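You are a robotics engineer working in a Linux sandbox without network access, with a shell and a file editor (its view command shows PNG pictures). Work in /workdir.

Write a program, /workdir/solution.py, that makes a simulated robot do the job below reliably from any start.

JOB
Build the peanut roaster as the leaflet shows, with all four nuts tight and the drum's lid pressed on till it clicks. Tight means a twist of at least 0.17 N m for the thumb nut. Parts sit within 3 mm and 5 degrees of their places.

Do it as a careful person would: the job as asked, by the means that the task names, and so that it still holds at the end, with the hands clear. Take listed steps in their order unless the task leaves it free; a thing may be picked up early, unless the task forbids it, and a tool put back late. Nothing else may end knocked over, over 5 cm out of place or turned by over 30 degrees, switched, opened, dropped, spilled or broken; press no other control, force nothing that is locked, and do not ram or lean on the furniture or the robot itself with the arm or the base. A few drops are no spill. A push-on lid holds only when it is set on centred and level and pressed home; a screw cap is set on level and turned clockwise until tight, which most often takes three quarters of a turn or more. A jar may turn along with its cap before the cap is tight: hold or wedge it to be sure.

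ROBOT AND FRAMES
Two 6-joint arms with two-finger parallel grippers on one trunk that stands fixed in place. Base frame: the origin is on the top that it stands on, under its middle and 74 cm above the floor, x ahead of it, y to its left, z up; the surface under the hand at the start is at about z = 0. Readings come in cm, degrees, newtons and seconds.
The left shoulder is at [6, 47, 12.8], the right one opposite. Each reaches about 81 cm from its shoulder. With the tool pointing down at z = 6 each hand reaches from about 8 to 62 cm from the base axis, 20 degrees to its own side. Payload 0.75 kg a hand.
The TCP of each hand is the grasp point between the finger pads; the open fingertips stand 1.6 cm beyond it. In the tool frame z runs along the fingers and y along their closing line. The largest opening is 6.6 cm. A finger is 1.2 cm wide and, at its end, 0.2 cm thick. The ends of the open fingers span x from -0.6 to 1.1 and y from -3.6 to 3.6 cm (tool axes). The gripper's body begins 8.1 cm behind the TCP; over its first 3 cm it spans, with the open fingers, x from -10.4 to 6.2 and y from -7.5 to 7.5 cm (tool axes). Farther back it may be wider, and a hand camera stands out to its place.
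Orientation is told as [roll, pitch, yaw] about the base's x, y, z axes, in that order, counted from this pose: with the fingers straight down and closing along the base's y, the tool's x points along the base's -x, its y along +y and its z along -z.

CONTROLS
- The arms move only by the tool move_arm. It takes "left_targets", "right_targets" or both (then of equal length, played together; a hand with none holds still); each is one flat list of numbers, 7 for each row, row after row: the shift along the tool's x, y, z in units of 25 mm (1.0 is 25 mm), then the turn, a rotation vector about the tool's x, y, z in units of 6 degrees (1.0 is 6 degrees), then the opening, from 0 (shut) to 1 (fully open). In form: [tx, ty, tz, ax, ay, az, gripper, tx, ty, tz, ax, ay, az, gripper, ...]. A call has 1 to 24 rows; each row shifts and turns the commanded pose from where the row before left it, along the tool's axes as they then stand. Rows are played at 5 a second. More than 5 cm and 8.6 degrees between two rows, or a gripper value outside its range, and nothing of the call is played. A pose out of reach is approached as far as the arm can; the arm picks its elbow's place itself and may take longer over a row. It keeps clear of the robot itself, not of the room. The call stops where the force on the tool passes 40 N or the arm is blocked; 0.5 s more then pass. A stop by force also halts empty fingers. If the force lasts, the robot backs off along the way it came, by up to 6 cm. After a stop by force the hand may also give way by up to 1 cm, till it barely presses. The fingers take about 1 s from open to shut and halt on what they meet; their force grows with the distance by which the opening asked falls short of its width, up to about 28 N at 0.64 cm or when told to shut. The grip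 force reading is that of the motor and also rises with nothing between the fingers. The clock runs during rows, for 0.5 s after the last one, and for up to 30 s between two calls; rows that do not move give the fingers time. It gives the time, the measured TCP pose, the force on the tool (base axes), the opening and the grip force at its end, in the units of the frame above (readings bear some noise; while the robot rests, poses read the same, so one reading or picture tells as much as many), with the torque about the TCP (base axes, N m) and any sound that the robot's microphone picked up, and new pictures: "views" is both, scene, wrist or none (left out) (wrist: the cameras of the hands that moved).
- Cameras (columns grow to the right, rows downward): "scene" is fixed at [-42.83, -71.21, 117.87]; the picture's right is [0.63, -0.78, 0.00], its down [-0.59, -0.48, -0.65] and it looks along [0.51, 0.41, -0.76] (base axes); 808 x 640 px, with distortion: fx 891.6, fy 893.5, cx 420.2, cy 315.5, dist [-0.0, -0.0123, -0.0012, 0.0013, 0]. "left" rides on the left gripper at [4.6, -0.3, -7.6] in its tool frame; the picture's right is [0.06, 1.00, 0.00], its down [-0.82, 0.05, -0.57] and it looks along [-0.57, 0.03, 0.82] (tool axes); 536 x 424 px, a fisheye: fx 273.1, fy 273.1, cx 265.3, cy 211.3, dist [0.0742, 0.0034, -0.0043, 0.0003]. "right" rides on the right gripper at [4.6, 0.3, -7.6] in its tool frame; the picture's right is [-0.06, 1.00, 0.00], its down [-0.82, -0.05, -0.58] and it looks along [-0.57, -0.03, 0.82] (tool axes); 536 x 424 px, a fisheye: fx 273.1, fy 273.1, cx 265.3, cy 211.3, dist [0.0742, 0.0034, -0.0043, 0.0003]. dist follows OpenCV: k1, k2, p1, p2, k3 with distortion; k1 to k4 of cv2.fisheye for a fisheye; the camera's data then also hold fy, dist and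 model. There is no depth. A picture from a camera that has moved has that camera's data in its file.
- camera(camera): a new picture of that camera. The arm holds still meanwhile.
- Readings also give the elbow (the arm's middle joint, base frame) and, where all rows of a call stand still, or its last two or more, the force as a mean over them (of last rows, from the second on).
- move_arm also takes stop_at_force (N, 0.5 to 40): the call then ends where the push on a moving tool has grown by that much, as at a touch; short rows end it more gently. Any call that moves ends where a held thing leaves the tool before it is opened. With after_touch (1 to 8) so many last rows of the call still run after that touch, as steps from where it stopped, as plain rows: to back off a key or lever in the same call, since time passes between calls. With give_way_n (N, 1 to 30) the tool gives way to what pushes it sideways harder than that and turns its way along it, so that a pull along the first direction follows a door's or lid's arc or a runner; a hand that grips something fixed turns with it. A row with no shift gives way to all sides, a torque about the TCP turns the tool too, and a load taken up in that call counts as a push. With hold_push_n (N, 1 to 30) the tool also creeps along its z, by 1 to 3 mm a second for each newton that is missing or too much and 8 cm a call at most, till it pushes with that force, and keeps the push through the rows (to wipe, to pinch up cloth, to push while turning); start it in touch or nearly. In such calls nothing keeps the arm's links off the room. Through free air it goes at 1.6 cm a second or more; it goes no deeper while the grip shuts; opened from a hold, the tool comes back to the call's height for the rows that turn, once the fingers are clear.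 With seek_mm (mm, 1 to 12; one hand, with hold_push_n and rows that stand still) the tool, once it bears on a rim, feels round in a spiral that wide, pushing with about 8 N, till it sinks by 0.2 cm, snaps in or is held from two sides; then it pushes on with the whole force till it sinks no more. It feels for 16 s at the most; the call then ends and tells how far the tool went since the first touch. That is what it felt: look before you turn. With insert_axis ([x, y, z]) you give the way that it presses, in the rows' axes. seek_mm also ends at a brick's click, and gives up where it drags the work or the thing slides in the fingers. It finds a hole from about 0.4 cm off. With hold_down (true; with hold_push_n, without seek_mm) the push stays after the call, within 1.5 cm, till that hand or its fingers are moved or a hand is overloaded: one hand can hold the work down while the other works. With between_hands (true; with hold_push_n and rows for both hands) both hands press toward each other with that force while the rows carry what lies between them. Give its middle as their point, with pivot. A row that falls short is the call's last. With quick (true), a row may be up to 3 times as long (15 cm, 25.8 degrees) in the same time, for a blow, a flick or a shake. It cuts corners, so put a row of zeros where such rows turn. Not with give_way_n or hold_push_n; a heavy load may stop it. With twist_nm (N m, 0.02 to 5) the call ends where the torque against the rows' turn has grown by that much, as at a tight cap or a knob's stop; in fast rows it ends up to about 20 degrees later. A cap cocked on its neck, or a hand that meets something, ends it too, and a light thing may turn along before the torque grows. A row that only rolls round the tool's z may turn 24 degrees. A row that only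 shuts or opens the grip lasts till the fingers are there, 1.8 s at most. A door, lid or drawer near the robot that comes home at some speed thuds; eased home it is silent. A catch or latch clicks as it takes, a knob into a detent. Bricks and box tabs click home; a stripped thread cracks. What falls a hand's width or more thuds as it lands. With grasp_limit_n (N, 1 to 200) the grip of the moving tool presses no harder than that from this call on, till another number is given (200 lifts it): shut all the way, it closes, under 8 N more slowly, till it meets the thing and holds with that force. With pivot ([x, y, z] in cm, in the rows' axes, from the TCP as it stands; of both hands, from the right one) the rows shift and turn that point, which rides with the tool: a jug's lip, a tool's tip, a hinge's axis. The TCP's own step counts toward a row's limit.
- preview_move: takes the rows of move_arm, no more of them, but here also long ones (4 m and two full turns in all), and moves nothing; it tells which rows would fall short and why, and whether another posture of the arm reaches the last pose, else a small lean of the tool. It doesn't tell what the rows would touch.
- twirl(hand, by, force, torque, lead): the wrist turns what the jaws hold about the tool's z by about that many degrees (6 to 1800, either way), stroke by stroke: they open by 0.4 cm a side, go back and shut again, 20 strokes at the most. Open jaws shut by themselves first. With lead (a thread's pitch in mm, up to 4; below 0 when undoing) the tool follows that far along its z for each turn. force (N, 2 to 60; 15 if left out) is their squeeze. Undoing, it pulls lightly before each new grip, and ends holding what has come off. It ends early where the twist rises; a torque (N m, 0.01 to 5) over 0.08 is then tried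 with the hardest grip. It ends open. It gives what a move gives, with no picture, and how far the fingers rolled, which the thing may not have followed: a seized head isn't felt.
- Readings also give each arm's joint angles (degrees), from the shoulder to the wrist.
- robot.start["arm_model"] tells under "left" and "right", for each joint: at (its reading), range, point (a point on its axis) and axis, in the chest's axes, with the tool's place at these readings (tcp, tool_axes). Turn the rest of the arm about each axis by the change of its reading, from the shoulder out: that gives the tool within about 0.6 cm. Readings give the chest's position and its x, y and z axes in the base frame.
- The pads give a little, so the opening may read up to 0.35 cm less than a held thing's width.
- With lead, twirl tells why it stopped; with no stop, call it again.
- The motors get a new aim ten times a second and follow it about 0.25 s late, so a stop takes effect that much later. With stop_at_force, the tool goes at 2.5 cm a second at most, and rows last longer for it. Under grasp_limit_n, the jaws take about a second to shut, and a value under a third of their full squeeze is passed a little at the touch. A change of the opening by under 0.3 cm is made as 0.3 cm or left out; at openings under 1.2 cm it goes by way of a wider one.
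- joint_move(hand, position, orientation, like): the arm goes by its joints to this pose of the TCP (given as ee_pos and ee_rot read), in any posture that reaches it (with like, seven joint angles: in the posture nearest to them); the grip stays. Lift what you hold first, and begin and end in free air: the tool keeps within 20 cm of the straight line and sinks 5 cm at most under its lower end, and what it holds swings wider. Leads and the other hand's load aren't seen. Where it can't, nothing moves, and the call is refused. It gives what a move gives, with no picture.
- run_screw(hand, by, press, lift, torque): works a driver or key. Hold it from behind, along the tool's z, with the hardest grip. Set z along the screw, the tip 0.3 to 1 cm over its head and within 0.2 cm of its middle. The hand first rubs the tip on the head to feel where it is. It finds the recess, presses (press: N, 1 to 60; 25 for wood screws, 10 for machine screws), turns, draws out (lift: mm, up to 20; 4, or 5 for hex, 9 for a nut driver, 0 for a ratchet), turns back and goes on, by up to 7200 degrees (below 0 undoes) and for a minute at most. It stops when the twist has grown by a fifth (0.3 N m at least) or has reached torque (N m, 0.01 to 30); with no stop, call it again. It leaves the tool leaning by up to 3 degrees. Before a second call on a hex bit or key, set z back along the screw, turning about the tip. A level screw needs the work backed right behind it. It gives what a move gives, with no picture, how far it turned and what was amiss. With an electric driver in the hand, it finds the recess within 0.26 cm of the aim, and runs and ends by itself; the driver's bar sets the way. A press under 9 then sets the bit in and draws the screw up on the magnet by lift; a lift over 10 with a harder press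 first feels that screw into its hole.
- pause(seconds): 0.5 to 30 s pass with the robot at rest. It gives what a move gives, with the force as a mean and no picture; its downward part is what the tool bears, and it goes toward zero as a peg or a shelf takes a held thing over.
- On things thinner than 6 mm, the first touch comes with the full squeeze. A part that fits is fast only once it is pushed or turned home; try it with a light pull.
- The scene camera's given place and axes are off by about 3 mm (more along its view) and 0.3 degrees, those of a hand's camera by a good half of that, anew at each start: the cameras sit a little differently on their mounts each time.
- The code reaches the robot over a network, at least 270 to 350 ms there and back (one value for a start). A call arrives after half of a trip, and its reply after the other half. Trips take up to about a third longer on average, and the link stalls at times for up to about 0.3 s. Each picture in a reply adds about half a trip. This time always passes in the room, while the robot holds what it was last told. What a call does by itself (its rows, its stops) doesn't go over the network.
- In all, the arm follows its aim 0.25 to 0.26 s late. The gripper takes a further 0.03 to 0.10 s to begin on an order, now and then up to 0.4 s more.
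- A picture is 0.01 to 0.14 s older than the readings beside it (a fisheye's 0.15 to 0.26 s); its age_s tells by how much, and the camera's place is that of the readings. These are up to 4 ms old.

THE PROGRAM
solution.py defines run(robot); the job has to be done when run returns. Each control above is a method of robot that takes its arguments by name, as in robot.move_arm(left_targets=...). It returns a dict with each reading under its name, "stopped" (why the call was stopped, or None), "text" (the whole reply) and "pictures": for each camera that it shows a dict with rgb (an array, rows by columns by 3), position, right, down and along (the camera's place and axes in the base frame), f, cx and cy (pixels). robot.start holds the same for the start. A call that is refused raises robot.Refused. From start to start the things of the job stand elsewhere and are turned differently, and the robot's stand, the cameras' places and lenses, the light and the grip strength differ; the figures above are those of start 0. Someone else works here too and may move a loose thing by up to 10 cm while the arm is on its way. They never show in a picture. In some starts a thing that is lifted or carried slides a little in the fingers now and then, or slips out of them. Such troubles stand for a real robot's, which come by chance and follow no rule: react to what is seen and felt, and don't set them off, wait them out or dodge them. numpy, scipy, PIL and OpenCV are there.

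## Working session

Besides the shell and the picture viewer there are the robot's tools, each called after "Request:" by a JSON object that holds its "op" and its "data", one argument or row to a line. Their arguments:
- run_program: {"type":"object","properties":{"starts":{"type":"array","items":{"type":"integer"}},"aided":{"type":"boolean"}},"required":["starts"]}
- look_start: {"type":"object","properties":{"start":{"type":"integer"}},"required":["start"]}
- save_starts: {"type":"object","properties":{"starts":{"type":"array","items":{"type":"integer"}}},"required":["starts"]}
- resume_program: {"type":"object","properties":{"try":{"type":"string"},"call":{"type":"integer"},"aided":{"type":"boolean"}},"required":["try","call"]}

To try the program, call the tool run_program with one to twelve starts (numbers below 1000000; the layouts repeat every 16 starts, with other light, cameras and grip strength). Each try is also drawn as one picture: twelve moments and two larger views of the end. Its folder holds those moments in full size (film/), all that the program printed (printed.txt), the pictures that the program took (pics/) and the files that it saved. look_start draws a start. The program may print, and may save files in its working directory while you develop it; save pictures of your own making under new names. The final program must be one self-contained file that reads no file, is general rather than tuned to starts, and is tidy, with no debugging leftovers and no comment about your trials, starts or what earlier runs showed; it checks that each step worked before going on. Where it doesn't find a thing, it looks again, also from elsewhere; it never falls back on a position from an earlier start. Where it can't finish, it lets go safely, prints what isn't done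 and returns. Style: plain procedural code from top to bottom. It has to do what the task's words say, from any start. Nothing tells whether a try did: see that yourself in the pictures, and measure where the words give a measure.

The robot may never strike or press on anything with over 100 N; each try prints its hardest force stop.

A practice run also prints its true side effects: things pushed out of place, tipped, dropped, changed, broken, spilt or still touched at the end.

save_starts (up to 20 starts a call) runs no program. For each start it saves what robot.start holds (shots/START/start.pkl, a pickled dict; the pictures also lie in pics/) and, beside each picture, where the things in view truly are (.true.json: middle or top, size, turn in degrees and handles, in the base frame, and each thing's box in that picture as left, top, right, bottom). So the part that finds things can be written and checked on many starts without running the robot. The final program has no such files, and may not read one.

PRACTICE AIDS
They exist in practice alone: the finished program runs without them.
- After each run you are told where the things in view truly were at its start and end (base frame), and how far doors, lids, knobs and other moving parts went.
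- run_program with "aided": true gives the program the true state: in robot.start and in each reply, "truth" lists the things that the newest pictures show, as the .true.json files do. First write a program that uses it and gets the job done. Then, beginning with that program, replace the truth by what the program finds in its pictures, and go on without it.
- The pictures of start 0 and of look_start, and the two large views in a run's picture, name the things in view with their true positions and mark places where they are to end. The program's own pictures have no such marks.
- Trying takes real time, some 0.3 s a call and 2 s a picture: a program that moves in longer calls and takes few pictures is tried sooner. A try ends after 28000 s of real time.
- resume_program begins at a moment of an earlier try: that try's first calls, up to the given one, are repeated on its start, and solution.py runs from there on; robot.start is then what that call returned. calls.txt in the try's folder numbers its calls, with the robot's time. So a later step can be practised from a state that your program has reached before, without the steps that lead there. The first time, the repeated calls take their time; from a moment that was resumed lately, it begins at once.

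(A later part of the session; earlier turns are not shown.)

View /workdir/viz/a.png

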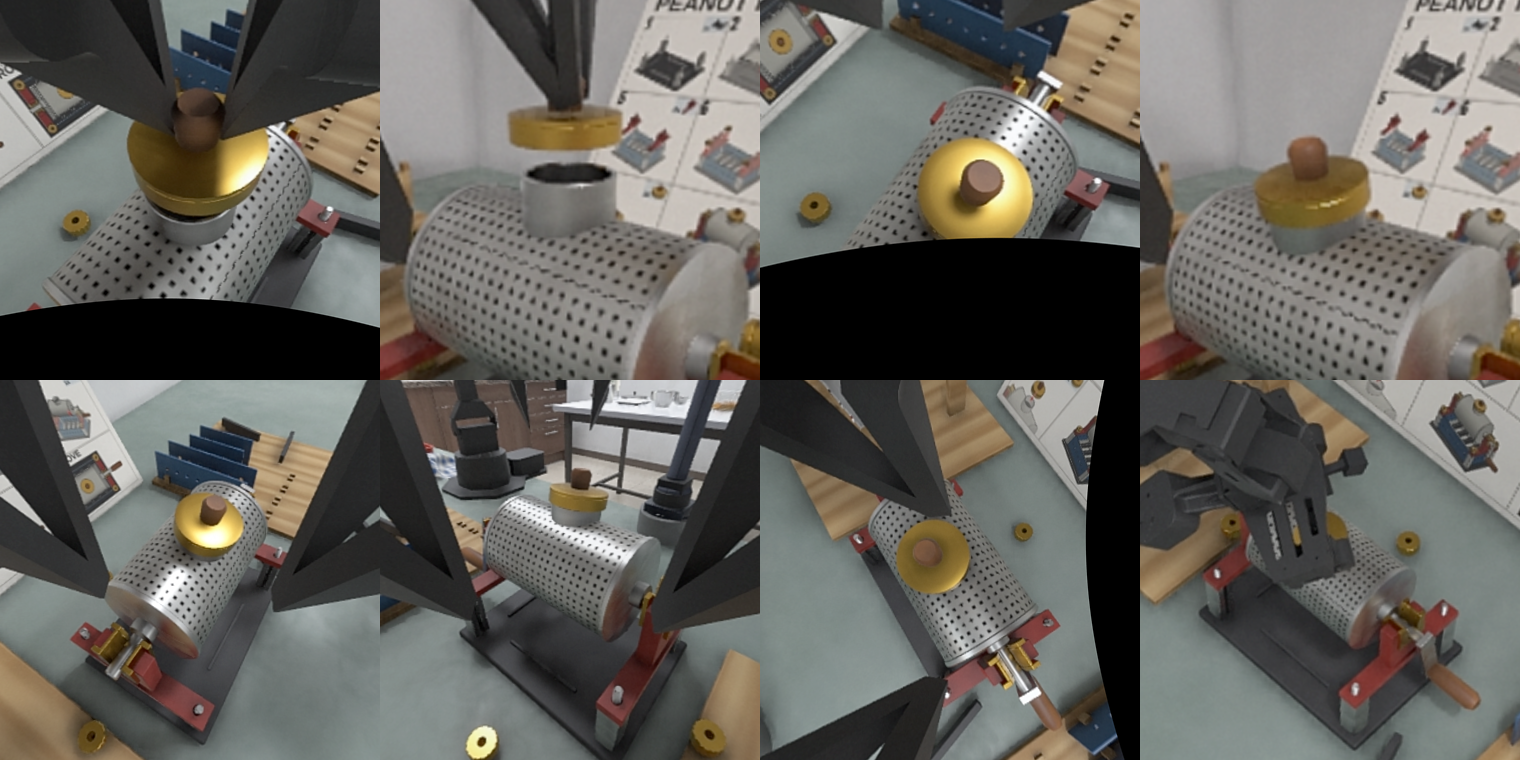

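```bash
cd /workdir && ls && wc -l src/*.py dev/*.py
```

```text
__pycache__
cache
dev
pics
runs
shots
solution.py
src
start0
viz
   234 src/a_geom.py
   110 src/b_models.py
    80 src/c_kin.py
   172 src/d_see.py
   173 src/e_move.py
    87 src/f_survey.py
   248 src/g_find.py
   347 src/h_plan.py
   396 src/i_act.py
   160 src/j_fit.py
   149 src/k_build.py
    20 dev/cache.py
    13 dev/calls.py
    47 dev/design.py
    17 dev/det.py
    25 dev/e1.py
    49 dev/e2.py
    44 dev/e3.py
    33 dev/e4.py
    14 dev/e5.py
    74 dev/explib.py
    16 dev/k1.py
    22 dev/k2.py
    17 dev/k3.py
    35 dev/k4.py
    18 dev/k5.py
    21 dev/k6.py
    89 dev/load.py
    35 dev/logwrap.py
    20 dev/m_base.py
     9 dev/m_common.py
    36 dev/m_finger.py
    51 dev/m_parts.py
   107 dev/meas.py
    45 dev/mock.py
    29 dev/off.py
    22 dev/plan.py
    37 dev/state.py
    22 dev/util.py
    63 dev/x1.py
   122 dev/x2.py
    50 dev/x3.py
    39 dev/x4.py
    12 dev/x5.py
    60 dev/xlib.py
  3469 total
```

```bash
cd /workdir && cat src/k_build.py src/j_fit.py
```

```text
# ---------------------------------------------------------------- nuts and lid

NUT_DOWN = 6.95
STROKE = 90.0


def roll(hand, steps, **options):
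    """Work the wrist's roll and the fingers alone, by pairs of a turn and an opening; tells whether they all ran."""
    arm, rows = ARMS[hand], []
    for turn, opening in steps:
        rows += [0.0] * 5 + [turn / 6, opening / OPEN]
        arm.update(aim=arm["aim"] + [0, 0, 0, 0, 0, turn], opening=opening)
    stopped = call("move_arm", views="none", **{hand + "_targets": rows}, **options)["stopped"]
    if stopped:
        lose_aim(hand)
    return not stopped


def turning_grasp(nut):
    """The hand and the tool pose that can best turn the nut, with the fingers closing across the bridge."""
    over = pose([*nut["pose"][:2, 3], NUT_DOWN + 2.25]) @ spin(z=heading(base()["pose"][:3, 0]))
    choices = [(hand, over @ spin(z=yaw) @ pose(turn=DOWN) @ shift(x=-0.08)) for hand in HANDS for yaw in (90, -90)]

    def effort(choice):
        tools = np.array([choice[1] @ spin(z=side * STROKE / 2) for side in (-1, 1)])
        return strain(joints_to(choice[0], tools), tools).sum()

    return min(choices, key=effort)


def state(hand, tool, tag):
    r = ROBOT["reply"]
    note(tag, pose_step(inv(tool) @ tool_now(hand))[:3], "lead", ARMS[hand]["aim"] - read_joints(hand), "Tz", r[hand + "_ft_torque"][2], "w", width_now(hand), r[hand + "_finger_force"],
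         [(t["foot_top_z"][0], t["yaw"]) for t in r.get("truth") or [] if "nut" in t["name"] and norm(t["centre"] - tool[:3, 3]) < 3], [(t["centre"][:2], t["yaw"]) for t in r.get("truth") or [] if "base" in t["name"]])


def tighten(nut):
    hand, tool = turning_grasp(nut)
    make_way(hand, [joints_to(hand, tool)])
    ARMS[hand]["opening"] = 3.4
    travel(hand, joints_to(hand, shift(z=4.5) @ tool))
    grasp = {"frame": inv(nut["pose"]) @ tool}
    reach_for(hand, nut, grasp, 3 * UP)
    tool = nut["pose"] @ grasp["frame"]
    checkpoint(("tighten", hand, tool))
    roll(hand, [(22.5, 3.1)] * 2)
    for n in range(34):
        roll(hand, [(0, 3.1)] + [(-22.5, 3.1)] * 4 + [(0, 2.0)] + [(22.5, 2.0)] * 4)
        state(hand, tool, "s%d" % n)
        if ROBOT["reply"]["stopped"] or ARMS[hand]["aim"][5] - read_joints(hand)[5] > 2.5:
            break
    checkpoint(("run down", hand, tool))
    roll(hand, [(0, 3.1)] + [(-22.5, 3.1)] * 4 + [(0, 0)])
    for n in range(12):
        roll(hand, [(3, 0)])
        state(hand, tool, "t%d" % n)
        if abs(ROBOT["reply"][hand + "_ft_torque"][2]) > 0.3:
            break
    roll(hand, [(0, 3.1)])
    rise(hand, 6)
    nut["seat"] = shift(z=NUT_DOWN - nut["seat"][2, 3]) @ nut["seat"]
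    nut["pose"] = base()["pose"] @ nut["seat"]
    views = [look(hand), look(other_hand(hand))]
    register(views, [])
    note("NUT HEIGHT", refit(views, nut, (0.1, 0.1, 0.4, 1, 1, 1))["pose"][2, 3])


def press_lid(hand, target):
    checkpoint(("lid", hand, target))
    for depth in (0, 0.5, 1, 1.5, 2, 2.5, 3):
        move(hand, [joints_to(hand, tool_for(hand, shift(z=-depth) @ target))], 0.3)
        r = ROBOT["reply"]
        note("  press", depth, offset(hand, target), r[hand + "_ft_force"], [l for l in r["text"].split("\n") if "sound" in l or "click" in l])
        if "click" in r["text"] or r["stopped"]:
            break
    move(hand, [joints_to(hand, tool_now(hand))], 1)
    return True


# ---------------------------------------------------------------- the job


def check_seated(hand, part, seat):
    """Look at a part that has been let go, and raise Trouble unless it sits in its seat."""
    kind, views = part["kind"], [look(hand), look(other_hand(hand))]
    register(views, [(SHAPES[kind], part["pose"])])
    part["pose"] = target = nearest_target(kind, seat_now(kind, seat, views), part["pose"])
    fit = refit(views, part, (0.3, 0.3, 0.3, 3, 3, 3))
    miss = pose_step(inv(target) @ fit["pose"])
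    filled = colour_fit(views, [evidence(view, COLOURS[kind], known_but(part)) for view in views], SHAPES[kind], fit["pose"])
    note("RESULT", kind, fit["score"], filled, round(fit["length"]), miss)
    if fit["score"] < 0.3 or norm(miss[:3]) > (0.5 if kind in ("lid", "drum", "nut") else 0.25) or norm(miss[3:]) > 5:
        mark_lost(part)
        raise Trouble("the %s does not sit right" % kind)
    part.update(pose=fit["pose"], seat=inv(base()["pose"]) @ fit["pose"], meant=nearest_target(kind, seat, inv(base()["pose"]) @ fit["pose"]))


def insert(part, plan, seat):
    """Set a held part into its seat and let go."""
    hand, kind = plan["hand"], part["kind"]
    aimed, watched = approach(hand, plan, seat)
    target = feel_in(hand, seat, aimed, watched)
    if target is None or not (press_lid if kind == "lid" else push_home)(hand, target):
        ARMS[hand]["held"]["failures"] = ARMS[hand]["held"].get("failures", 0) + 1
        ARMS[hand]["held"]["final"] = ARMS[hand]["held"]["failures"] < 3
        rise(hand, max(ENTRY[kind] + 3 - offset(hand, aimed)[2], 2))
        raise Trouble("the %s did not go in" % kind)
    let_go(hand, plan["release"])
    part["pose"] = target
    check_seated(hand, part, seat)


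def next_leg(kind, seat):
    """Take a part of this kind one leg of its way to the seat; gives the part once it sits there."""
    targets = targets_for(kind, base()["pose"] @ seat)
    part = next((arm["held"]["part"] for arm in ARMS.values() if arm["held"]), None)
    if part is None:
        for lost in [thing for thing in WORLD["things"] if thing.get("lost") and thing["kind"] == kind]:
            seek(lost)
        part, plan = easiest(kind, targets)
        if part is None:
            raise Trouble("no %s can be taken" % kind)
        note("PICK", kind, plan["hand"], part["pose"][:3, 3], plan["cost"], "final" if plan.get("final") else "handover" if "meeting" in plan else "stopover")
        pick(part, plan)
    plan = plan_for(part, targets)
    if plan["cost"] == np.inf:
        raise Trouble("the %s cannot be set down as it is held" % kind)
    if "meeting" in plan:
        hand_over(part, plan)
    elif plan["final"]:
        insert(part, plan, seat)
        return part
    else:
        put_down(part, plan)


def mount(kind, seat):
    """Bring a part of this kind to the seat, trying again after each mishap."""
    for _ in range(10):
        try:
            part = next_leg(kind, seat)
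        except Trouble as trouble:
            note("TROUBLE", trouble)
            continue
        if part:
            return part
    raise Trouble("no %s could be fitted" % kind)


# ---------------------------------------------------------------- feeling parts into their seats
# The big joints stick by several millimetres. So the shoulder alone bears down while the wrist alone searches.

PANELS = ("long", "short")
BEAR = 0.45
HALF_SPANS = {"bar": 4.25, "long": 8.35, "short": 5.35, "bridge": POST_Y}


def offset(hand, target):
    """How the held part lies from the target, by the arm's readings."""
    carried_along()
    return pose_step(inv(target) @ ARMS[hand]["held"]["part"]["pose"])


def tool_for(hand, frame):
    return frame @ inv(ARMS[hand]["held"]["grip"])


def joint_effects(hand, target):
    """How a degree of each joint shifts and turns the held part, in the target's axes."""
    q, arm = read_joints(hand), ARMS[hand]
    steps = [pose_step(inv(target) @ true_tool(arm["errors"], hand, q + nudge) @ arm["held"]["grip"])
             for nudge in np.vstack([np.zeros(6), 0.1 * np.eye(6)])]
    return 10 * (np.array(steps[1:]) - steps[0]).T


def take_up_slack(hand):
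    """Note how far each joint's aim has to lead for it to turn one way or the other."""
    arm, q = ARMS[hand], read_joints(hand)
    arm["usual lead"] = np.array([0.1 * way - droop(hand, q, way * np.ones(6)) for way in (-1, 1)])
    arm["lead"] = arm["usual lead"].copy()
    arm["lead"][1, 1] = np.clip(arm["aim"][1] - q[1], arm["lead"][1, 1], arm["lead"][1, 1] + 0.3)


def slide(hand, target, spot, height):
    """Bear down toward this height over the target, and slide the part to the spot: along, across and turned."""
    arm, q, effects, now = ARMS[hand], read_joints(hand), joint_effects(hand, target), offset(hand, target)
    turn = np.zeros(6)
    if spot is not None:
        turn[3:] = np.clip(np.linalg.solve(effects[[0, 1, 5], 3:], spot - now[[0, 1, 5]]), -3, 3)
    way = np.sign(turn) * (np.abs(turn) > 0.04)
    sides = (way > 0).astype(int), np.arange(6)
    aim = np.where(way != 0, q + turn + arm["lead"][sides], arm["aim"])
    aim[1] = q[1] + arm["lead"][1, 1] + (height - now[2] - effects[2] @ turn) / effects[2, 1]
    drive({hand: [aim]}, 0.13 if spot is not None else 0.2)
    check_grip(hand)
    after = read_joints(hand)
    lead = arm["aim"] - after + 0.15 * way * ((after - q) * way < 0.04)
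    usual = arm["usual lead"][sides]
    arm["lead"][sides] = np.where(way != 0, np.clip(lead, usual - 1.2, usual + 1.2), arm["lead"][sides])
    note("  slide", spot, height, "->", offset(hand, target), "F", ROBOT["reply"][hand + "_ft_force"], "aim-q", arm["aim"] - after, "dq", after - q, tru(hand))
    return offset(hand, target)[2]


def touch_down(hand, target, entry):
    """Lower the part till it bears on the rim of its seat or sinks in; gives its height."""
    take_up_slack(hand)
    height = slide(hand, target, None, entry - BEAR)
    for _ in range(4):
        if height < entry + 0.12:
            break
        ARMS[hand]["lead"][1, 1] += 0.15
        height = slide(hand, target, None, entry - BEAR)
    return height


def has_sunk(hand, target, top):
    """Whether the part has sunk from this height on the rim; a short part has to show it by going on."""
    kind, height = ARMS[hand]["held"]["part"]["kind"], offset(hand, target)[2]
    enough = max(ENTRY[kind] - 0.38, 0.14)
    return height < enough or height < top - 0.17 and (kind in HALF_SPANS or slide(hand, target, None, height - 0.65) < enough)


def search(hand, target, entry, top):
    """Sweep the part to and fro on the rim; tells whether it sank."""
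    side = 1 if offset(hand, target)[1] > 0 else -1
    for number, along in enumerate((0, 0.1, -0.1, 0.03, 0.2, -0.2)):
        for across in (0.25 * side, -0.25 * side):
            slide(hand, target, np.array([along, across, 0]), entry - BEAR - 0.04 * number)
            if has_sunk(hand, target, top):
                return True
        side = -side
    return False


def end_heights(hand, target):
    part = ARMS[hand]["held"]["part"]
    half = HALF_SPANS.get(part["kind"], 0)
    return apply(inv(target) @ part["pose"], [[half, 0, 0], [-half, 0, 0]])[:, 2]


def swing_in(hand, target, ends):
    """With one end in its seat, swing the other over its own."""
    low = 1 if ends[0] < ends[1] else -1
    half, height = HALF_SPANS[ARMS[hand]["held"]["part"]["kind"]], offset(hand, target)[2]
    for across in (0.1, -0.1, 0.1):
        slide(hand, target, np.array([0.12 * low, across, -low * np.degrees(across / half)]), height - 0.3)


def push_home(hand, target):
    """Take a part that has entered down to its seat; tells whether it got there."""
    height = offset(hand, target)[2]
    for _ in range(7):
        goal = max(height - 1.6, -0.4)
        move(hand, line(hand, tool_now(hand), tool_for(hand, shift(z=goal) @ target)), 0.5)
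        check_grip(hand)
        before, height = height, offset(hand, target)[2]
        note("  home", offset(hand, target), ROBOT["reply"][hand + "_ft_force"], tru(hand))
        if height < 0.15 or height > before - 0.15:
            break
    return height < 0.25


def approach(hand, plan, seat):
    """Bring the held part over its seat, with the other hand watching; gives its target and whether it is watched."""
    part, target = ARMS[hand]["held"]["part"], plan["target"]
    kind = part["kind"]
    clear = ENTRY[kind] + (3.0 if kind in PANELS else 1.4)
    hover = joints_to(hand, tool_for(hand, shift(z=clear) @ target))
    above = lifted(hand, hover, 2.5)
    make_way(hand, [hover, above])
    ways = [hover, above, lifted(hand, hover, 7), joints_to(hand, tool_for(hand, target))]
    watched = post_watcher(hand, part, shift(z=ENTRY[kind] + HOVER) @ target, ways)
    travel(hand, above)
    for _ in range(3):
        move(hand, [lifted(hand, hover, 1.5), hover], 1.0)
        learn_lag(hand, 0.6)
        note("q", read_joints(hand))
        target = observe(hand, seat, watched)
        hover = joints_to(hand, tool_for(hand, shift(z=clear) @ target))
        miss = offset(hand, target)
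        if norm(miss[:2]) < 0.6 and norm(miss[3:]) < 3:
            break
    return target, watched


def feel_in(hand, seat, target, watched):
    """Work the held part from above its seat into it; gives the target, or None where it did not go in."""
    kind = ARMS[hand]["held"]["part"]["kind"]
    entry, start = ENTRY[kind], target @ shift(y=0.5 * (kind in PANELS))
    over = [tool_for(hand, shift(z=entry + rise) @ start) for rise in (2.8 if kind in PANELS else 1.4, 0.55)]
    move(hand, [joints_to(hand, shift(z=1.2) @ over[0]), joints_to(hand, over[0])] + line(hand, *over), 0.6)
    note("  near", offset(hand, target), ARMS[hand]["aim"] - read_joints(hand))
    top = touch_down(hand, target, entry)
    if top > entry + 0.4:
        return None
    if not has_sunk(hand, target, entry - 0.05) and not search(hand, target, entry, top):
        return None
    for _ in range(4 * (kind in HALF_SPANS)):
        target = observe(hand, seat, watched)
        ends = end_heights(hand, target)
        note("ENDS", ends)
        if ends.max() < entry - 0.2 or ends.min() < entry - 1.3:
            break
        swing_in(hand, target, ends)
    if kind in HALF_SPANS and ends.max() > entry - 0.2:
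        return None
    return target
```

```bash
cd /workdir && cat src/a_geom.py src/b_models.py src/c_kin.py
```

```text
import cv2
import numpy as np
from scipy.optimize import least_squares
from scipy.spatial import ConvexHull
from scipy.spatial.transform import Rotation

# ---------------------------------------------------------------- poses
# Lengths are in cm, angles in degrees, poses are 4 x 4 matrices.

UP = np.array([0.0, 0.0, 1.0])
inv = np.linalg.inv
norm = np.linalg.norm


def pose(place=(0, 0, 0), turn=None):
    result = np.eye(4)
    result[:3, 3] = place
    if turn is not None:
        result[:3, :3] = turn
    return result


def shift(x=0.0, y=0.0, z=0.0):
    return pose((x, y, z))


def spin(x=0.0, y=0.0, z=0.0):
    """The turn by a rotation vector."""
    return pose(turn=cv2.Rodrigues(np.radians([x, y, z]))[0])


def step_pose(step):
    """The pose for six numbers: a shift and a rotation vector."""
    return pose(step[:3], cv2.Rodrigues(np.radians(step[3:6]))[0])


def pose_step(frame):
    return np.r_[frame[:3, 3], Rotation.from_matrix(frame[:3, :3]).as_rotvec(degrees=True)]


def apply(frame, points):
    return np.asarray(points, float) @ frame[:3, :3].T + frame[:3, 3]


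def unit(vectors):
    return vectors / np.maximum(norm(vectors, axis=-1, keepdims=True), 1e-9)


def heading(vector):
    return np.degrees(np.arctan2(vector[1], vector[0]))


def angle_between(a, b):
    return np.degrees(np.arccos(np.clip(unit(a) @ unit(b), -1, 1)))


def wrap(angle, period=360.0):
    return (angle + period / 2) % period - period / 2


# ---------------------------------------------------------------- shapes
# A shape is a union of convex solids, with sample points along its edges.


def box(x0, x1, y0, y1, z0, z1):
    return np.array([[x, y, z] for x in (x0, x1) for y in (y0, y1) for z in (z0, z1)], float)


def circle(radius, at, axis=2, centre=(0, 0), sides=32):
    angles = np.arange(sides) * 2 * np.pi / sides
    flat = np.c_[centre[0] + radius * np.cos(angles), centre[1] + radius * np.sin(angles)]
    return np.insert(flat, axis, at, axis=1)


def lathe(profile, axis=2, centre=(0, 0), sides=32):
    """A round solid from (radius, place along the axis) pairs."""
    return np.vstack([circle(radius, at, axis, centre, sides) for radius, at in profile])


def extrude(outline, lo, hi, axis):
    flat = np.array(outline, float)
    return np.vstack([np.insert(flat, axis, at, axis=1) for at in (lo, hi)])


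def rounded_slab(x, y, height, radius):
    """A slab of half sizes x and y whose level edges are rounded."""
    layers = []
    for angle in np.radians(np.arange(0, 91, 15)):
        inset, rise = radius * (1 - np.cos(angle)), radius * (1 - np.sin(angle))
        layers.append(box(inset - x, x - inset, inset - y, y - inset, rise, height - rise))
    return np.vstack(layers)


def mirrored(solids, axes):
    for axis in axes:
        solids = solids + [solid * np.where(np.arange(3) == axis, -1, 1) for solid in solids]
    return solids


def depth_outside(shape, points):
    """How far each point lies outside the shape (below 0: inside)."""
    beyond = points @ shape["planes"][:, :3].T + shape["planes"][:, 3]
    return np.maximum.reduceat(beyond, shape["firsts"], axis=1).min(axis=1)


def extent_of(corners):
    lo, hi = corners.min(axis=0), corners.max(axis=0)
    return {"corners": corners, "middle": (lo + hi) / 2, "radius": norm(corners - (lo + hi) / 2, axis=1).max(),
            "bounds": box(*np.c_[lo, hi].ravel())}


def make_shape(solids, marks=(), spacing=0.25):
    """marks are closed outlines drawn on a face, such as the rims of holes: (points, normal)."""
    planes, firsts, edges, offset = [], [], [], 0
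    for points in solids:
        hull = ConvexHull(points)
        firsts.append(sum(map(len, planes)))
        planes.append(np.unique(np.round(hull.equations, 5) + 0.0, axis=0))
        for face, others in enumerate(hull.neighbors):
            for other in others[others > face]:
                one, two = hull.equations[face, :3], hull.equations[other, :3]
                if one @ two < 0.9995:
                    a, b = np.intersect1d(hull.simplices[face], hull.simplices[other])
                    edges.append((a + offset, b + offset, one, two, one @ two > 0.955))
        offset += len(points)
    for points, normal in marks:
        count = len(points)
        edges += [(offset + i, offset + (i + 1) % count, normal, normal, False) for i in range(count)]
        offset += count
    corners = np.vstack(list(solids) + [points for points, _ in marks])
    rows = []
    for a, b, one, two, smooth in edges:
        length = norm(corners[b] - corners[a])
        count = max(1, int(round(length / spacing)))
        rows += [(a, b, (i + 0.5) / count, *one, *two, smooth, length / count) for i in range(count)]
    rows = np.array(rows, float)
    a, b = corners[rows[:, 0].astype(int)], corners[rows[:, 1].astype(int)]
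    points, one, two = a + rows[:, 2:3] * (b - a), rows[:, 3:6], rows[:, 6:9]
    shape = dict(extent_of(np.vstack(solids)), planes=np.vstack(planes), firsts=np.array(firsts),
                 splits=np.cumsum([len(solid) for solid in solids])[:-1])
    out, flush = np.zeros(len(points), bool), np.zeros(len(points), bool)
    for face, other in ((one, two), (two, one)):
        onward = unit(other - face * np.sum(face * other, axis=1, keepdims=True))
        bare = depth_outside(shape, points - 0.02 * onward + 0.005 * face) > 0
        under, over = (depth_outside(shape, points + 0.02 * onward + rise * face) < 0 for rise in (-0.002, 0.005))
        out |= bare
        flush |= bare & under & ~over & (norm(face - other, axis=1) > 0.31)
    keep = out & ~flush
    shape.update(points=points[keep], along=unit(b - a)[keep], one=one[keep], two=two[keep],
                 smooth=rows[keep, 9] > 0, length=rows[keep, 10])
    skin = np.vstack([shape["corners"], shape["points"]])
    shape["skin"] = skin[np.unique(np.round(skin / 0.4), axis=0, return_index=True)[1]]
    return shape


def joined(members):
    """One shape made of (shape, pose) pairs."""
    whole = extent_of(np.vstack([apply(frame, shape["corners"]) for shape, frame in members]))
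    for key in ("points", "skin"):
        whole[key] = np.vstack([apply(frame, shape[key]) for shape, frame in members])
    for key in ("along", "one", "two"):
        whole[key] = np.vstack([shape[key] @ frame[:3, :3].T for shape, frame in members])
    for key in ("smooth", "length"):
        whole[key] = np.concatenate([shape[key] for shape, _ in members])
    starts = np.cumsum([0] + [len(shape["planes"]) for shape, _ in members])
    whole["firsts"] = np.concatenate([shape["firsts"] + start for (shape, _), start in zip(members, starts)])
    whole["planes"] = np.vstack([shape["planes"] @ inv(frame) for shape, frame in members])
    return whole


def with_edges(shape, keep):
    """The shape with only some of its edge samples."""
    return dict(shape, **{key: shape[key][keep] for key in ("points", "along", "one", "two", "smooth", "length")})


def hidden_by(shape, points, eye, margin):
    """Which points the shape, grown by margin, hides from the eye (all in the shape's frame)."""
    planes = shape["planes"].astype(np.float32)
    start = points.astype(np.float32) @ planes[:, :3].T + (planes[:, 3] - np.float32(margin))
    end = (planes[:, :3] @ eye + planes[:, 3] - margin).astype(np.float32)
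    cross = start / np.where(np.abs(start - end) < 1e-6, np.float32(1e-6), start - end)
    enter = np.where(start > 0, np.where(end > 0, np.float32(2), cross), np.float32(0))
    leave = np.where((end > 0) & (start <= 0), cross, np.float32(1))
    firsts = shape["firsts"]
    return (np.maximum.reduceat(enter, firsts, axis=1) < np.minimum.reduceat(leave, firsts, axis=1)).any(axis=1)


def body(shape, frame):
    """A shape at a pose, with the box round it."""
    corners = apply(frame, shape["bounds"])
    return shape, frame, corners.min(axis=0), corners.max(axis=0)


def clearance(bodies, others, enough):
    """About the least distance between two sets of bodies, up to enough; below 0 where they overlap."""
    least, lows, highs = enough, np.array([two[2] for two in others]), np.array([two[3] for two in others])
    for one in bodies:
        for number in np.nonzero(np.all((one[2] < highs + enough) & (lows < one[3] + enough), axis=1))[0]:
            for probe, solid in ((one, others[number]), (others[number], one)):
                points = apply(inv(solid[1]) @ probe[1], probe[0]["skin"])
                points = points[np.all((points > solid[0]["bounds"][0] - least) & (points < solid[0]["bounds"][-1] + least), axis=1)]
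                if len(points):
                    least = min(least, depth_outside(solid[0], points).min())
            if least < 0:
                return least
    return least


def project(lens, points):
    """Pixels of points given in the camera's frame."""
    x, y, z = points[..., 0], points[..., 1], points[..., 2]
    k = lens["dist"]
    if lens["model"] == "fisheye":
        radius = np.maximum(np.hypot(x, y), 1e-9)
        theta = np.arctan2(radius, z)
        t2 = np.minimum(theta * theta, 2.0)
        scale = theta * (1 + t2 * (k[0] + t2 * (k[1] + t2 * (k[2] + t2 * k[3])))) / radius
        u, v = x * scale, y * scale
    else:
        z = np.maximum(z, 1e-3)
        x, y = x / z, y / z
        r2 = np.minimum(x * x + y * y, 1.0)
        scale = 1 + r2 * (k[0] + r2 * (k[1] + r2 * k[4]))
        u = x * scale + 2 * k[2] * x * y + k[3] * (r2 + 2 * x * x)
        v = y * scale + k[2] * (r2 + 2 * y * y) + 2 * k[3] * x * y
    return np.stack([lens["f"] * u + lens["cx"], lens["fy"] * v + lens["cy"]], axis=-1)


def rays_of(lens, pixels):
    """Unit rays, in the camera's frame, through pixels."""
    matrix = np.array([[lens["f"], 0, lens["cx"]], [0, lens["fy"], lens["cy"]], [0, 0, 1]])
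    undistort = cv2.fisheye.undistortPoints if lens["model"] == "fisheye" else cv2.undistortPoints
    flat = undistort(np.array(pixels, float).reshape(-1, 1, 2), matrix, np.array(lens["dist"], float)).reshape(-1, 2)
    return unit(np.c_[flat, np.ones(len(flat))])


# ---------------------------------------------------------------- the parts
# Each part's frame has its origin under the middle, x along its length and z up.
# The drum's origin is on its axis, with the crank toward +x and the neck up.

POST_X, POST_Y = 8.8, 5.8
RACK_SLOTS = (("long", 6, 12.1), ("long", 6, 8.3), ("short", 7, 4.5), ("short", 7, 0.7))


def base_shape():
    x, y = POST_X, POST_Y
    post = [box(x - 0.88, x + 0.88, y + 0.2, y + 0.88, 1, 6.2), box(x + 0.2, x + 0.88, y - 0.88, y + 0.88, 1, 6.2),
            box(x - 0.88, x - 0.2, y - 0.88, y - 0.2, 1, 6.2), box(x - 0.4, x + 0.88, y - 0.4, y + 0.88, 1, 6.2),
            lathe([(0.3, 6.2), (0.3, 8.0), (0.2, 8.2)], centre=(x, y), sides=24)]
    ribs = mirrored([box(-4.47, 4.47, 4.52, 4.82, 1, 1.3)], [1]) + mirrored([box(7.37, 7.67, -2.47, 2.47, 1, 1.3)], [0])
    return make_shape([rounded_slab(10.5, 7.5, 1.0, 0.35)] + mirrored(post, [0, 1]) + ribs)


def pan_shape():
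    cuts = [-7.25] + [x + side * 0.48 for x in (-4.8, -1.6, 1.6, 4.8) for side in (-1, 1)] + [7.25]
    wall = [box(-7.25, 7.25, 4.11, 4.4, 0.38, 1.38)]
    wall += [box(a, b, 4.11, 4.4, 1.38, 2) for a, b in zip(cuts[::2], cuts[1::2])]
    end = box(6.96, 7.25, -4.11, 4.11, 0.38, 2)
    return make_shape([box(-7.25, 7.25, -4.4, 4.4, 0, 0.38)] + mirrored(wall, [1]) + mirrored([end], [0]))


def bar_shape():
    return make_shape([box(-5, 5, -0.4, 0.4, 0.42, 2), box(-3.9, 3.9, -0.4, 0.4, 0, 0.42)], spacing=0.2)


def panel_shape(half, holes):
    rims = [(circle(0.28, side * 0.15, 1, (2.0 * i - holes + 1, 2.37), 12), np.array([0.0, side, 0.0]))
            for side in (-1, 1) for i in range(holes)]
    return make_shape([box(-half, half, -0.15, 0.15, 0, 5.1)], rims, 0.2)


def bridge_shape():
    prong = extrude([(1.16, 3.77), (2.07, 3.77), (2.07, 6), (1.16, 6)], -0.68, 0.68, 1)
    rims = [(circle(0.355, z, 2, (x, 0), 16), UP * way) for x in (-POST_Y, POST_Y) for z, way in ((0, -1), (0.75, 1))]
    solids = [box(-6.8, 6.8, -1, 1, 0, 0.75), box(-2.07, 2.07, -0.68, 0.68, 0.75, 3.77)] + mirrored([prong], [0])
    return make_shape(solids, rims, 0.2)


def bearing_shape():
    def prong(width, lo, hi):
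        return extrude([(0.555, 0), (width, 0), (width, 2.8), (0.905, 2.8), (0.555, 1.97)], lo, hi, 1)

    prongs = mirrored([prong(1.1, -0.78, 0.78)] + mirrored([prong(1.6, 0.78, 1.1)], [1]), [0])
    return make_shape([box(-0.555, 0.555, -1.1, 1.1, 0, 0.78)] + prongs, spacing=0.12)


def nut_shape():
    rims = [(circle(0.35, 1.5, sides=20), UP), (circle(0.35, 0, sides=20), -UP)]
    return make_shape([lathe([(1.14, 0.45), (1.14, 1.5)], sides=48), lathe([(0.7, 0), (0.7, 0.45)])], rims, 0.12)


def lid_shape():
    knob = lathe([(0.7, 1.07), (0.7, 2.4), (0.55, 2.6)], sides=24)
    return make_shape([lathe([(2.31, 0), (2.31, 1.07)], sides=64), knob], spacing=0.15)


def drum_shape():
    ends = mirrored([lathe([(4.3, 6.13), (4.3, 6.47)], 0, sides=48), lathe([(0.91, 6.47), (0.91, 7.38)], 0, sides=24)], [0])
    handle = lathe([(0.83, 11.6), (0.83, 16.2), (0.58, 16.63), (0.23, 16.8)], 0, (0, -5.41), 24)
    solids = [lathe([(4.21, -6.13), (4.21, 6.13)], 0, sides=48), lathe([(0.4, -10.6), (0.4, 11.05)], 0, sides=24),
              lathe([(2.03, 3), (2.03, 5.9)], sides=48), box(11.05, 11.6, -0.77, 0.77, -6.3, 0.67), handle]
    return make_shape(solids + ends, [(circle(1.81, 5.9, sides=48), UP)])


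def cradle_board_shape():
    pegs = [lathe([(0.28, 1), (0.28, 1.9)], centre=(-11.1, 12.15 - 5.62 * i), sides=8) for i in range(4)]
    forks = [box(x0, x1, y - 0.5, y + 0.5, 1, top) for y in (-5.5, 11.45)
             for x0, x1, top in ((9.0, 9.9, 8.6), (9.9, 11.1, 7.4), (11.1, 12.0, 8.6))]
    return make_shape([box(-15, 15, -15, 15, 0, 1)] + pegs + forks, spacing=0.4)


def rack_board_shape():
    jaws = [(x, 11.2 - 3.8 * i, 0.45, 1.6) for x in (-12.1, -6.5) for i in range(4)]
    jaws += [(x + end * {"long": 6.1, "short": 3.3}[kind], y, 0.2, 2.2) for kind, x, y in RACK_SLOTS for end in (-1, 1)]
    blocks = [box(x - 0.5, x + 0.5, y + side * gap, y + side * (gap + 0.5), 1, top) for x, y, gap, top in jaws for side in (-1, 1)]
    return make_shape([box(-15, 15, -13.45, 13.45, 0, 1)] + blocks, spacing=0.4)


SHAPES = {"base": base_shape(), "pan": pan_shape(), "bar": bar_shape(), "long": panel_shape(8.35, 7),
          "short": panel_shape(5.35, 4), "bridge": bridge_shape(), "bearing": bearing_shape(),
          "nut": nut_shape(), "lid": lid_shape(), "drum": drum_shape(),
          "cradle": cradle_board_shape(), "rack": rack_board_shape(),
          "leaflet": make_shape([extrude([(0, 0.1), (14.2, 26.2), (14.4, 26.1), (0.2, 0)], -21, 21, 1)], spacing=1)}


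# ---------------------------------------------------------------- the gripper and the room

FINGER = [np.array([[x, y, 1.5 - back] for back in (0, 5.6) for x in (0.89 + 0.186 * back, -0.11 - 0.369 * back)
                    for y in (0.104 * back - 0.02, 0.14 + 0.464 * back)]),
          extrude([(-2.2, -4.1), (1.9, -4.1), (2.6, -6), (-2.45, -5.9), (-2.3, -8.1), (2.3, -8.1)], 0.4, 2.9, 1),
          lathe([(0.85, 0.4), (0.85, 2.6)], 1, (2.25, -5.5), 8)]
FINGERS = {side: make_shape([solid * [1, side, 1] for solid in FINGER]) for side in (-1, 1)}
OPEN_BLADES = make_shape(mirrored([FINGER[0] + [0, 3.3, 0]], [1]), spacing=0.12)
OPEN_TIPS = with_edges(OPEN_BLADES, OPEN_BLADES["points"][:, 2] > -3)
PALM = make_shape([box(-2.6, 2.6, -7.5, 7.5, -11.2, -8.1), box(-10.4, -2.6, -2.4, 2.4, -13.5, -8.1),
                   box(2.6, 6.2, -1.6, 1.6, -10.5, -6.8), box(-3.2, 3.2, -3.5, 3.5, -23, -11.2)], spacing=1)
UPPER_LINK = make_shape([box(-8, -3.5, -3.2, 3.2, 10, 32), box(-3.5, 2.5, -4.5, 4.5, 27, 33)], spacing=2)
FORE_LINK = make_shape([box(-2.5, 2.5, -4, 4, 0, 30)], spacing=2)
ARM_FOOT = make_shape([lathe([(10.8, 0), (10.8, 1.2)], sides=12), lathe([(7.6, 1.2), (7.6, 8)], sides=12),
                       lathe([(6, 8), (6, 16)], sides=12)], spacing=1)
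TABLE = make_shape([box(-30, 90, -90, 90, -20, 0)], spacing=200)
WALL = make_shape([box(-30, 90, 0, 20, 0, 90)], spacing=200)
BACK_WALL = make_shape([box(73, 90, -90, 90, 0, 90)], spacing=200)
POLE = make_shape([lathe([(6, 0), (6, 70)], sides=8)], spacing=2)


# ---------------------------------------------------------------- the arms
# Joint angles are: waist, shoulder, elbow, forearm roll, wrist pitch, wrist roll, with the signs of the right arm.

HANDS = ("left", "right")
SHOULDERS = {"left": np.array([6.0, 47.0, 12.8]), "right": np.array([6.0, -47.0, 12.8])}
UPPER_ARM, FOREARM, HAND, ELBOW_SET = 30.585, 30.0, 19.97, 11.23
JOINT_LOW = np.array([-170.0, -70.0, 26.0, -170.0, 12.0, -170.0])
JOINT_HIGH = np.array([170.0, 67.0, 160.0, 170.0, 122.0, 170.0])
DOWN = np.diag([-1.0, 1.0, -1.0])


def joint_frames(hand, q):
    """The frame after each joint, and last that of the tool."""
    frames = [pose(SHOULDERS[hand]) @ spin(z=q[0])]
    for link in (spin(y=q[1] + ELBOW_SET), shift(z=UPPER_ARM) @ spin(y=q[2] - ELBOW_SET), spin(z=q[3]),
                 shift(z=FOREARM) @ spin(y=q[4]), spin(z=q[5]), shift(z=HAND)):
        frames.append(frames[-1] @ link)
    return frames


def tool_at(hand, q):
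    return joint_frames(hand, q)[-1]


def joints_for(hand, tools):
    """The joint angles for one tool pose or many; the elbow reads straight where a pose is out of reach."""
    wrist = tools[..., :3, 3] - HAND * tools[..., :3, 2] - SHOULDERS[hand]
    x, y, z = wrist[..., 0], wrist[..., 1], wrist[..., 2]
    waist = np.arctan2(y, x)
    bend = np.arccos(np.clip((x * x + y * y + z * z - UPPER_ARM ** 2 - FOREARM ** 2) / (2 * UPPER_ARM * FOREARM), -1, 1))
    lean = np.arctan2(np.hypot(x, y), z) - np.arctan2(FOREARM * np.sin(bend), UPPER_ARM + FOREARM * np.cos(bend))
    forearm = Rotation.from_euler("ZY", np.stack([waist, lean + bend], axis=-1)).as_matrix()
    rest = np.swapaxes(forearm, -1, -2) @ tools[..., :3, :3]
    angles = [waist, lean, bend, np.arctan2(rest[..., 1, 2], rest[..., 0, 2]),
              np.arccos(np.clip(rest[..., 2, 2], -1, 1)), np.arctan2(rest[..., 2, 1], -rest[..., 2, 0])]
    return np.degrees(np.stack(angles, axis=-1)) + [0, -ELBOW_SET, ELBOW_SET, 0, 0, 0]


def within_reach(q):
    return np.all((q > JOINT_LOW) & (q < JOINT_HIGH), axis=-1)


def read_tool(reply, hand):
    return pose(reply[hand + "_ee_pos"], Rotation.from_euler("xyz", reply[hand + "_ee_rot"], degrees=True).as_matrix() @ DOWN)


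def camera_pose(picture):
    u, _, vt = np.linalg.svd(np.c_[picture["right"], picture["down"], picture["along"]])
    return pose(picture["position"], u @ vt)


def arm_errors(hand, numbers):
    """An arm's errors from 18 numbers: those of its six readings, of its footing and of its gripper's seat."""
    return {"numbers": numbers, "readings": numbers[:6], "gripper": step_pose(numbers[12:]),
            "footing": shift(*SHOULDERS[hand]) @ step_pose(numbers[6:12]) @ shift(*-SHOULDERS[hand])}


def true_tool(errors, hand, q):
    """Where the tool truly is at the joint readings q."""
    return errors["footing"] @ tool_at(hand, q + errors["readings"]) @ errors["gripper"]


def readings_for(errors, hand, tools):
    """The joint readings at which the tool truly has these poses."""
    return joints_for(hand, inv(errors["footing"]) @ tools @ inv(errors["gripper"])) - errors["readings"]


def finger_frames(tool, opening):
    return [(FINGERS[side], tool @ shift(y=side * opening / 2)) for side in (-1, 1)]


def hand_bodies(tool, opening):
    return [body(*finger) for finger in finger_frames(tool, opening)] + [body(PALM, tool)]


def link_bodies(hand, q):
    frames = joint_frames(hand, q)
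    return [body(UPPER_LINK, frames[1]), body(FORE_LINK, frames[3])]
```

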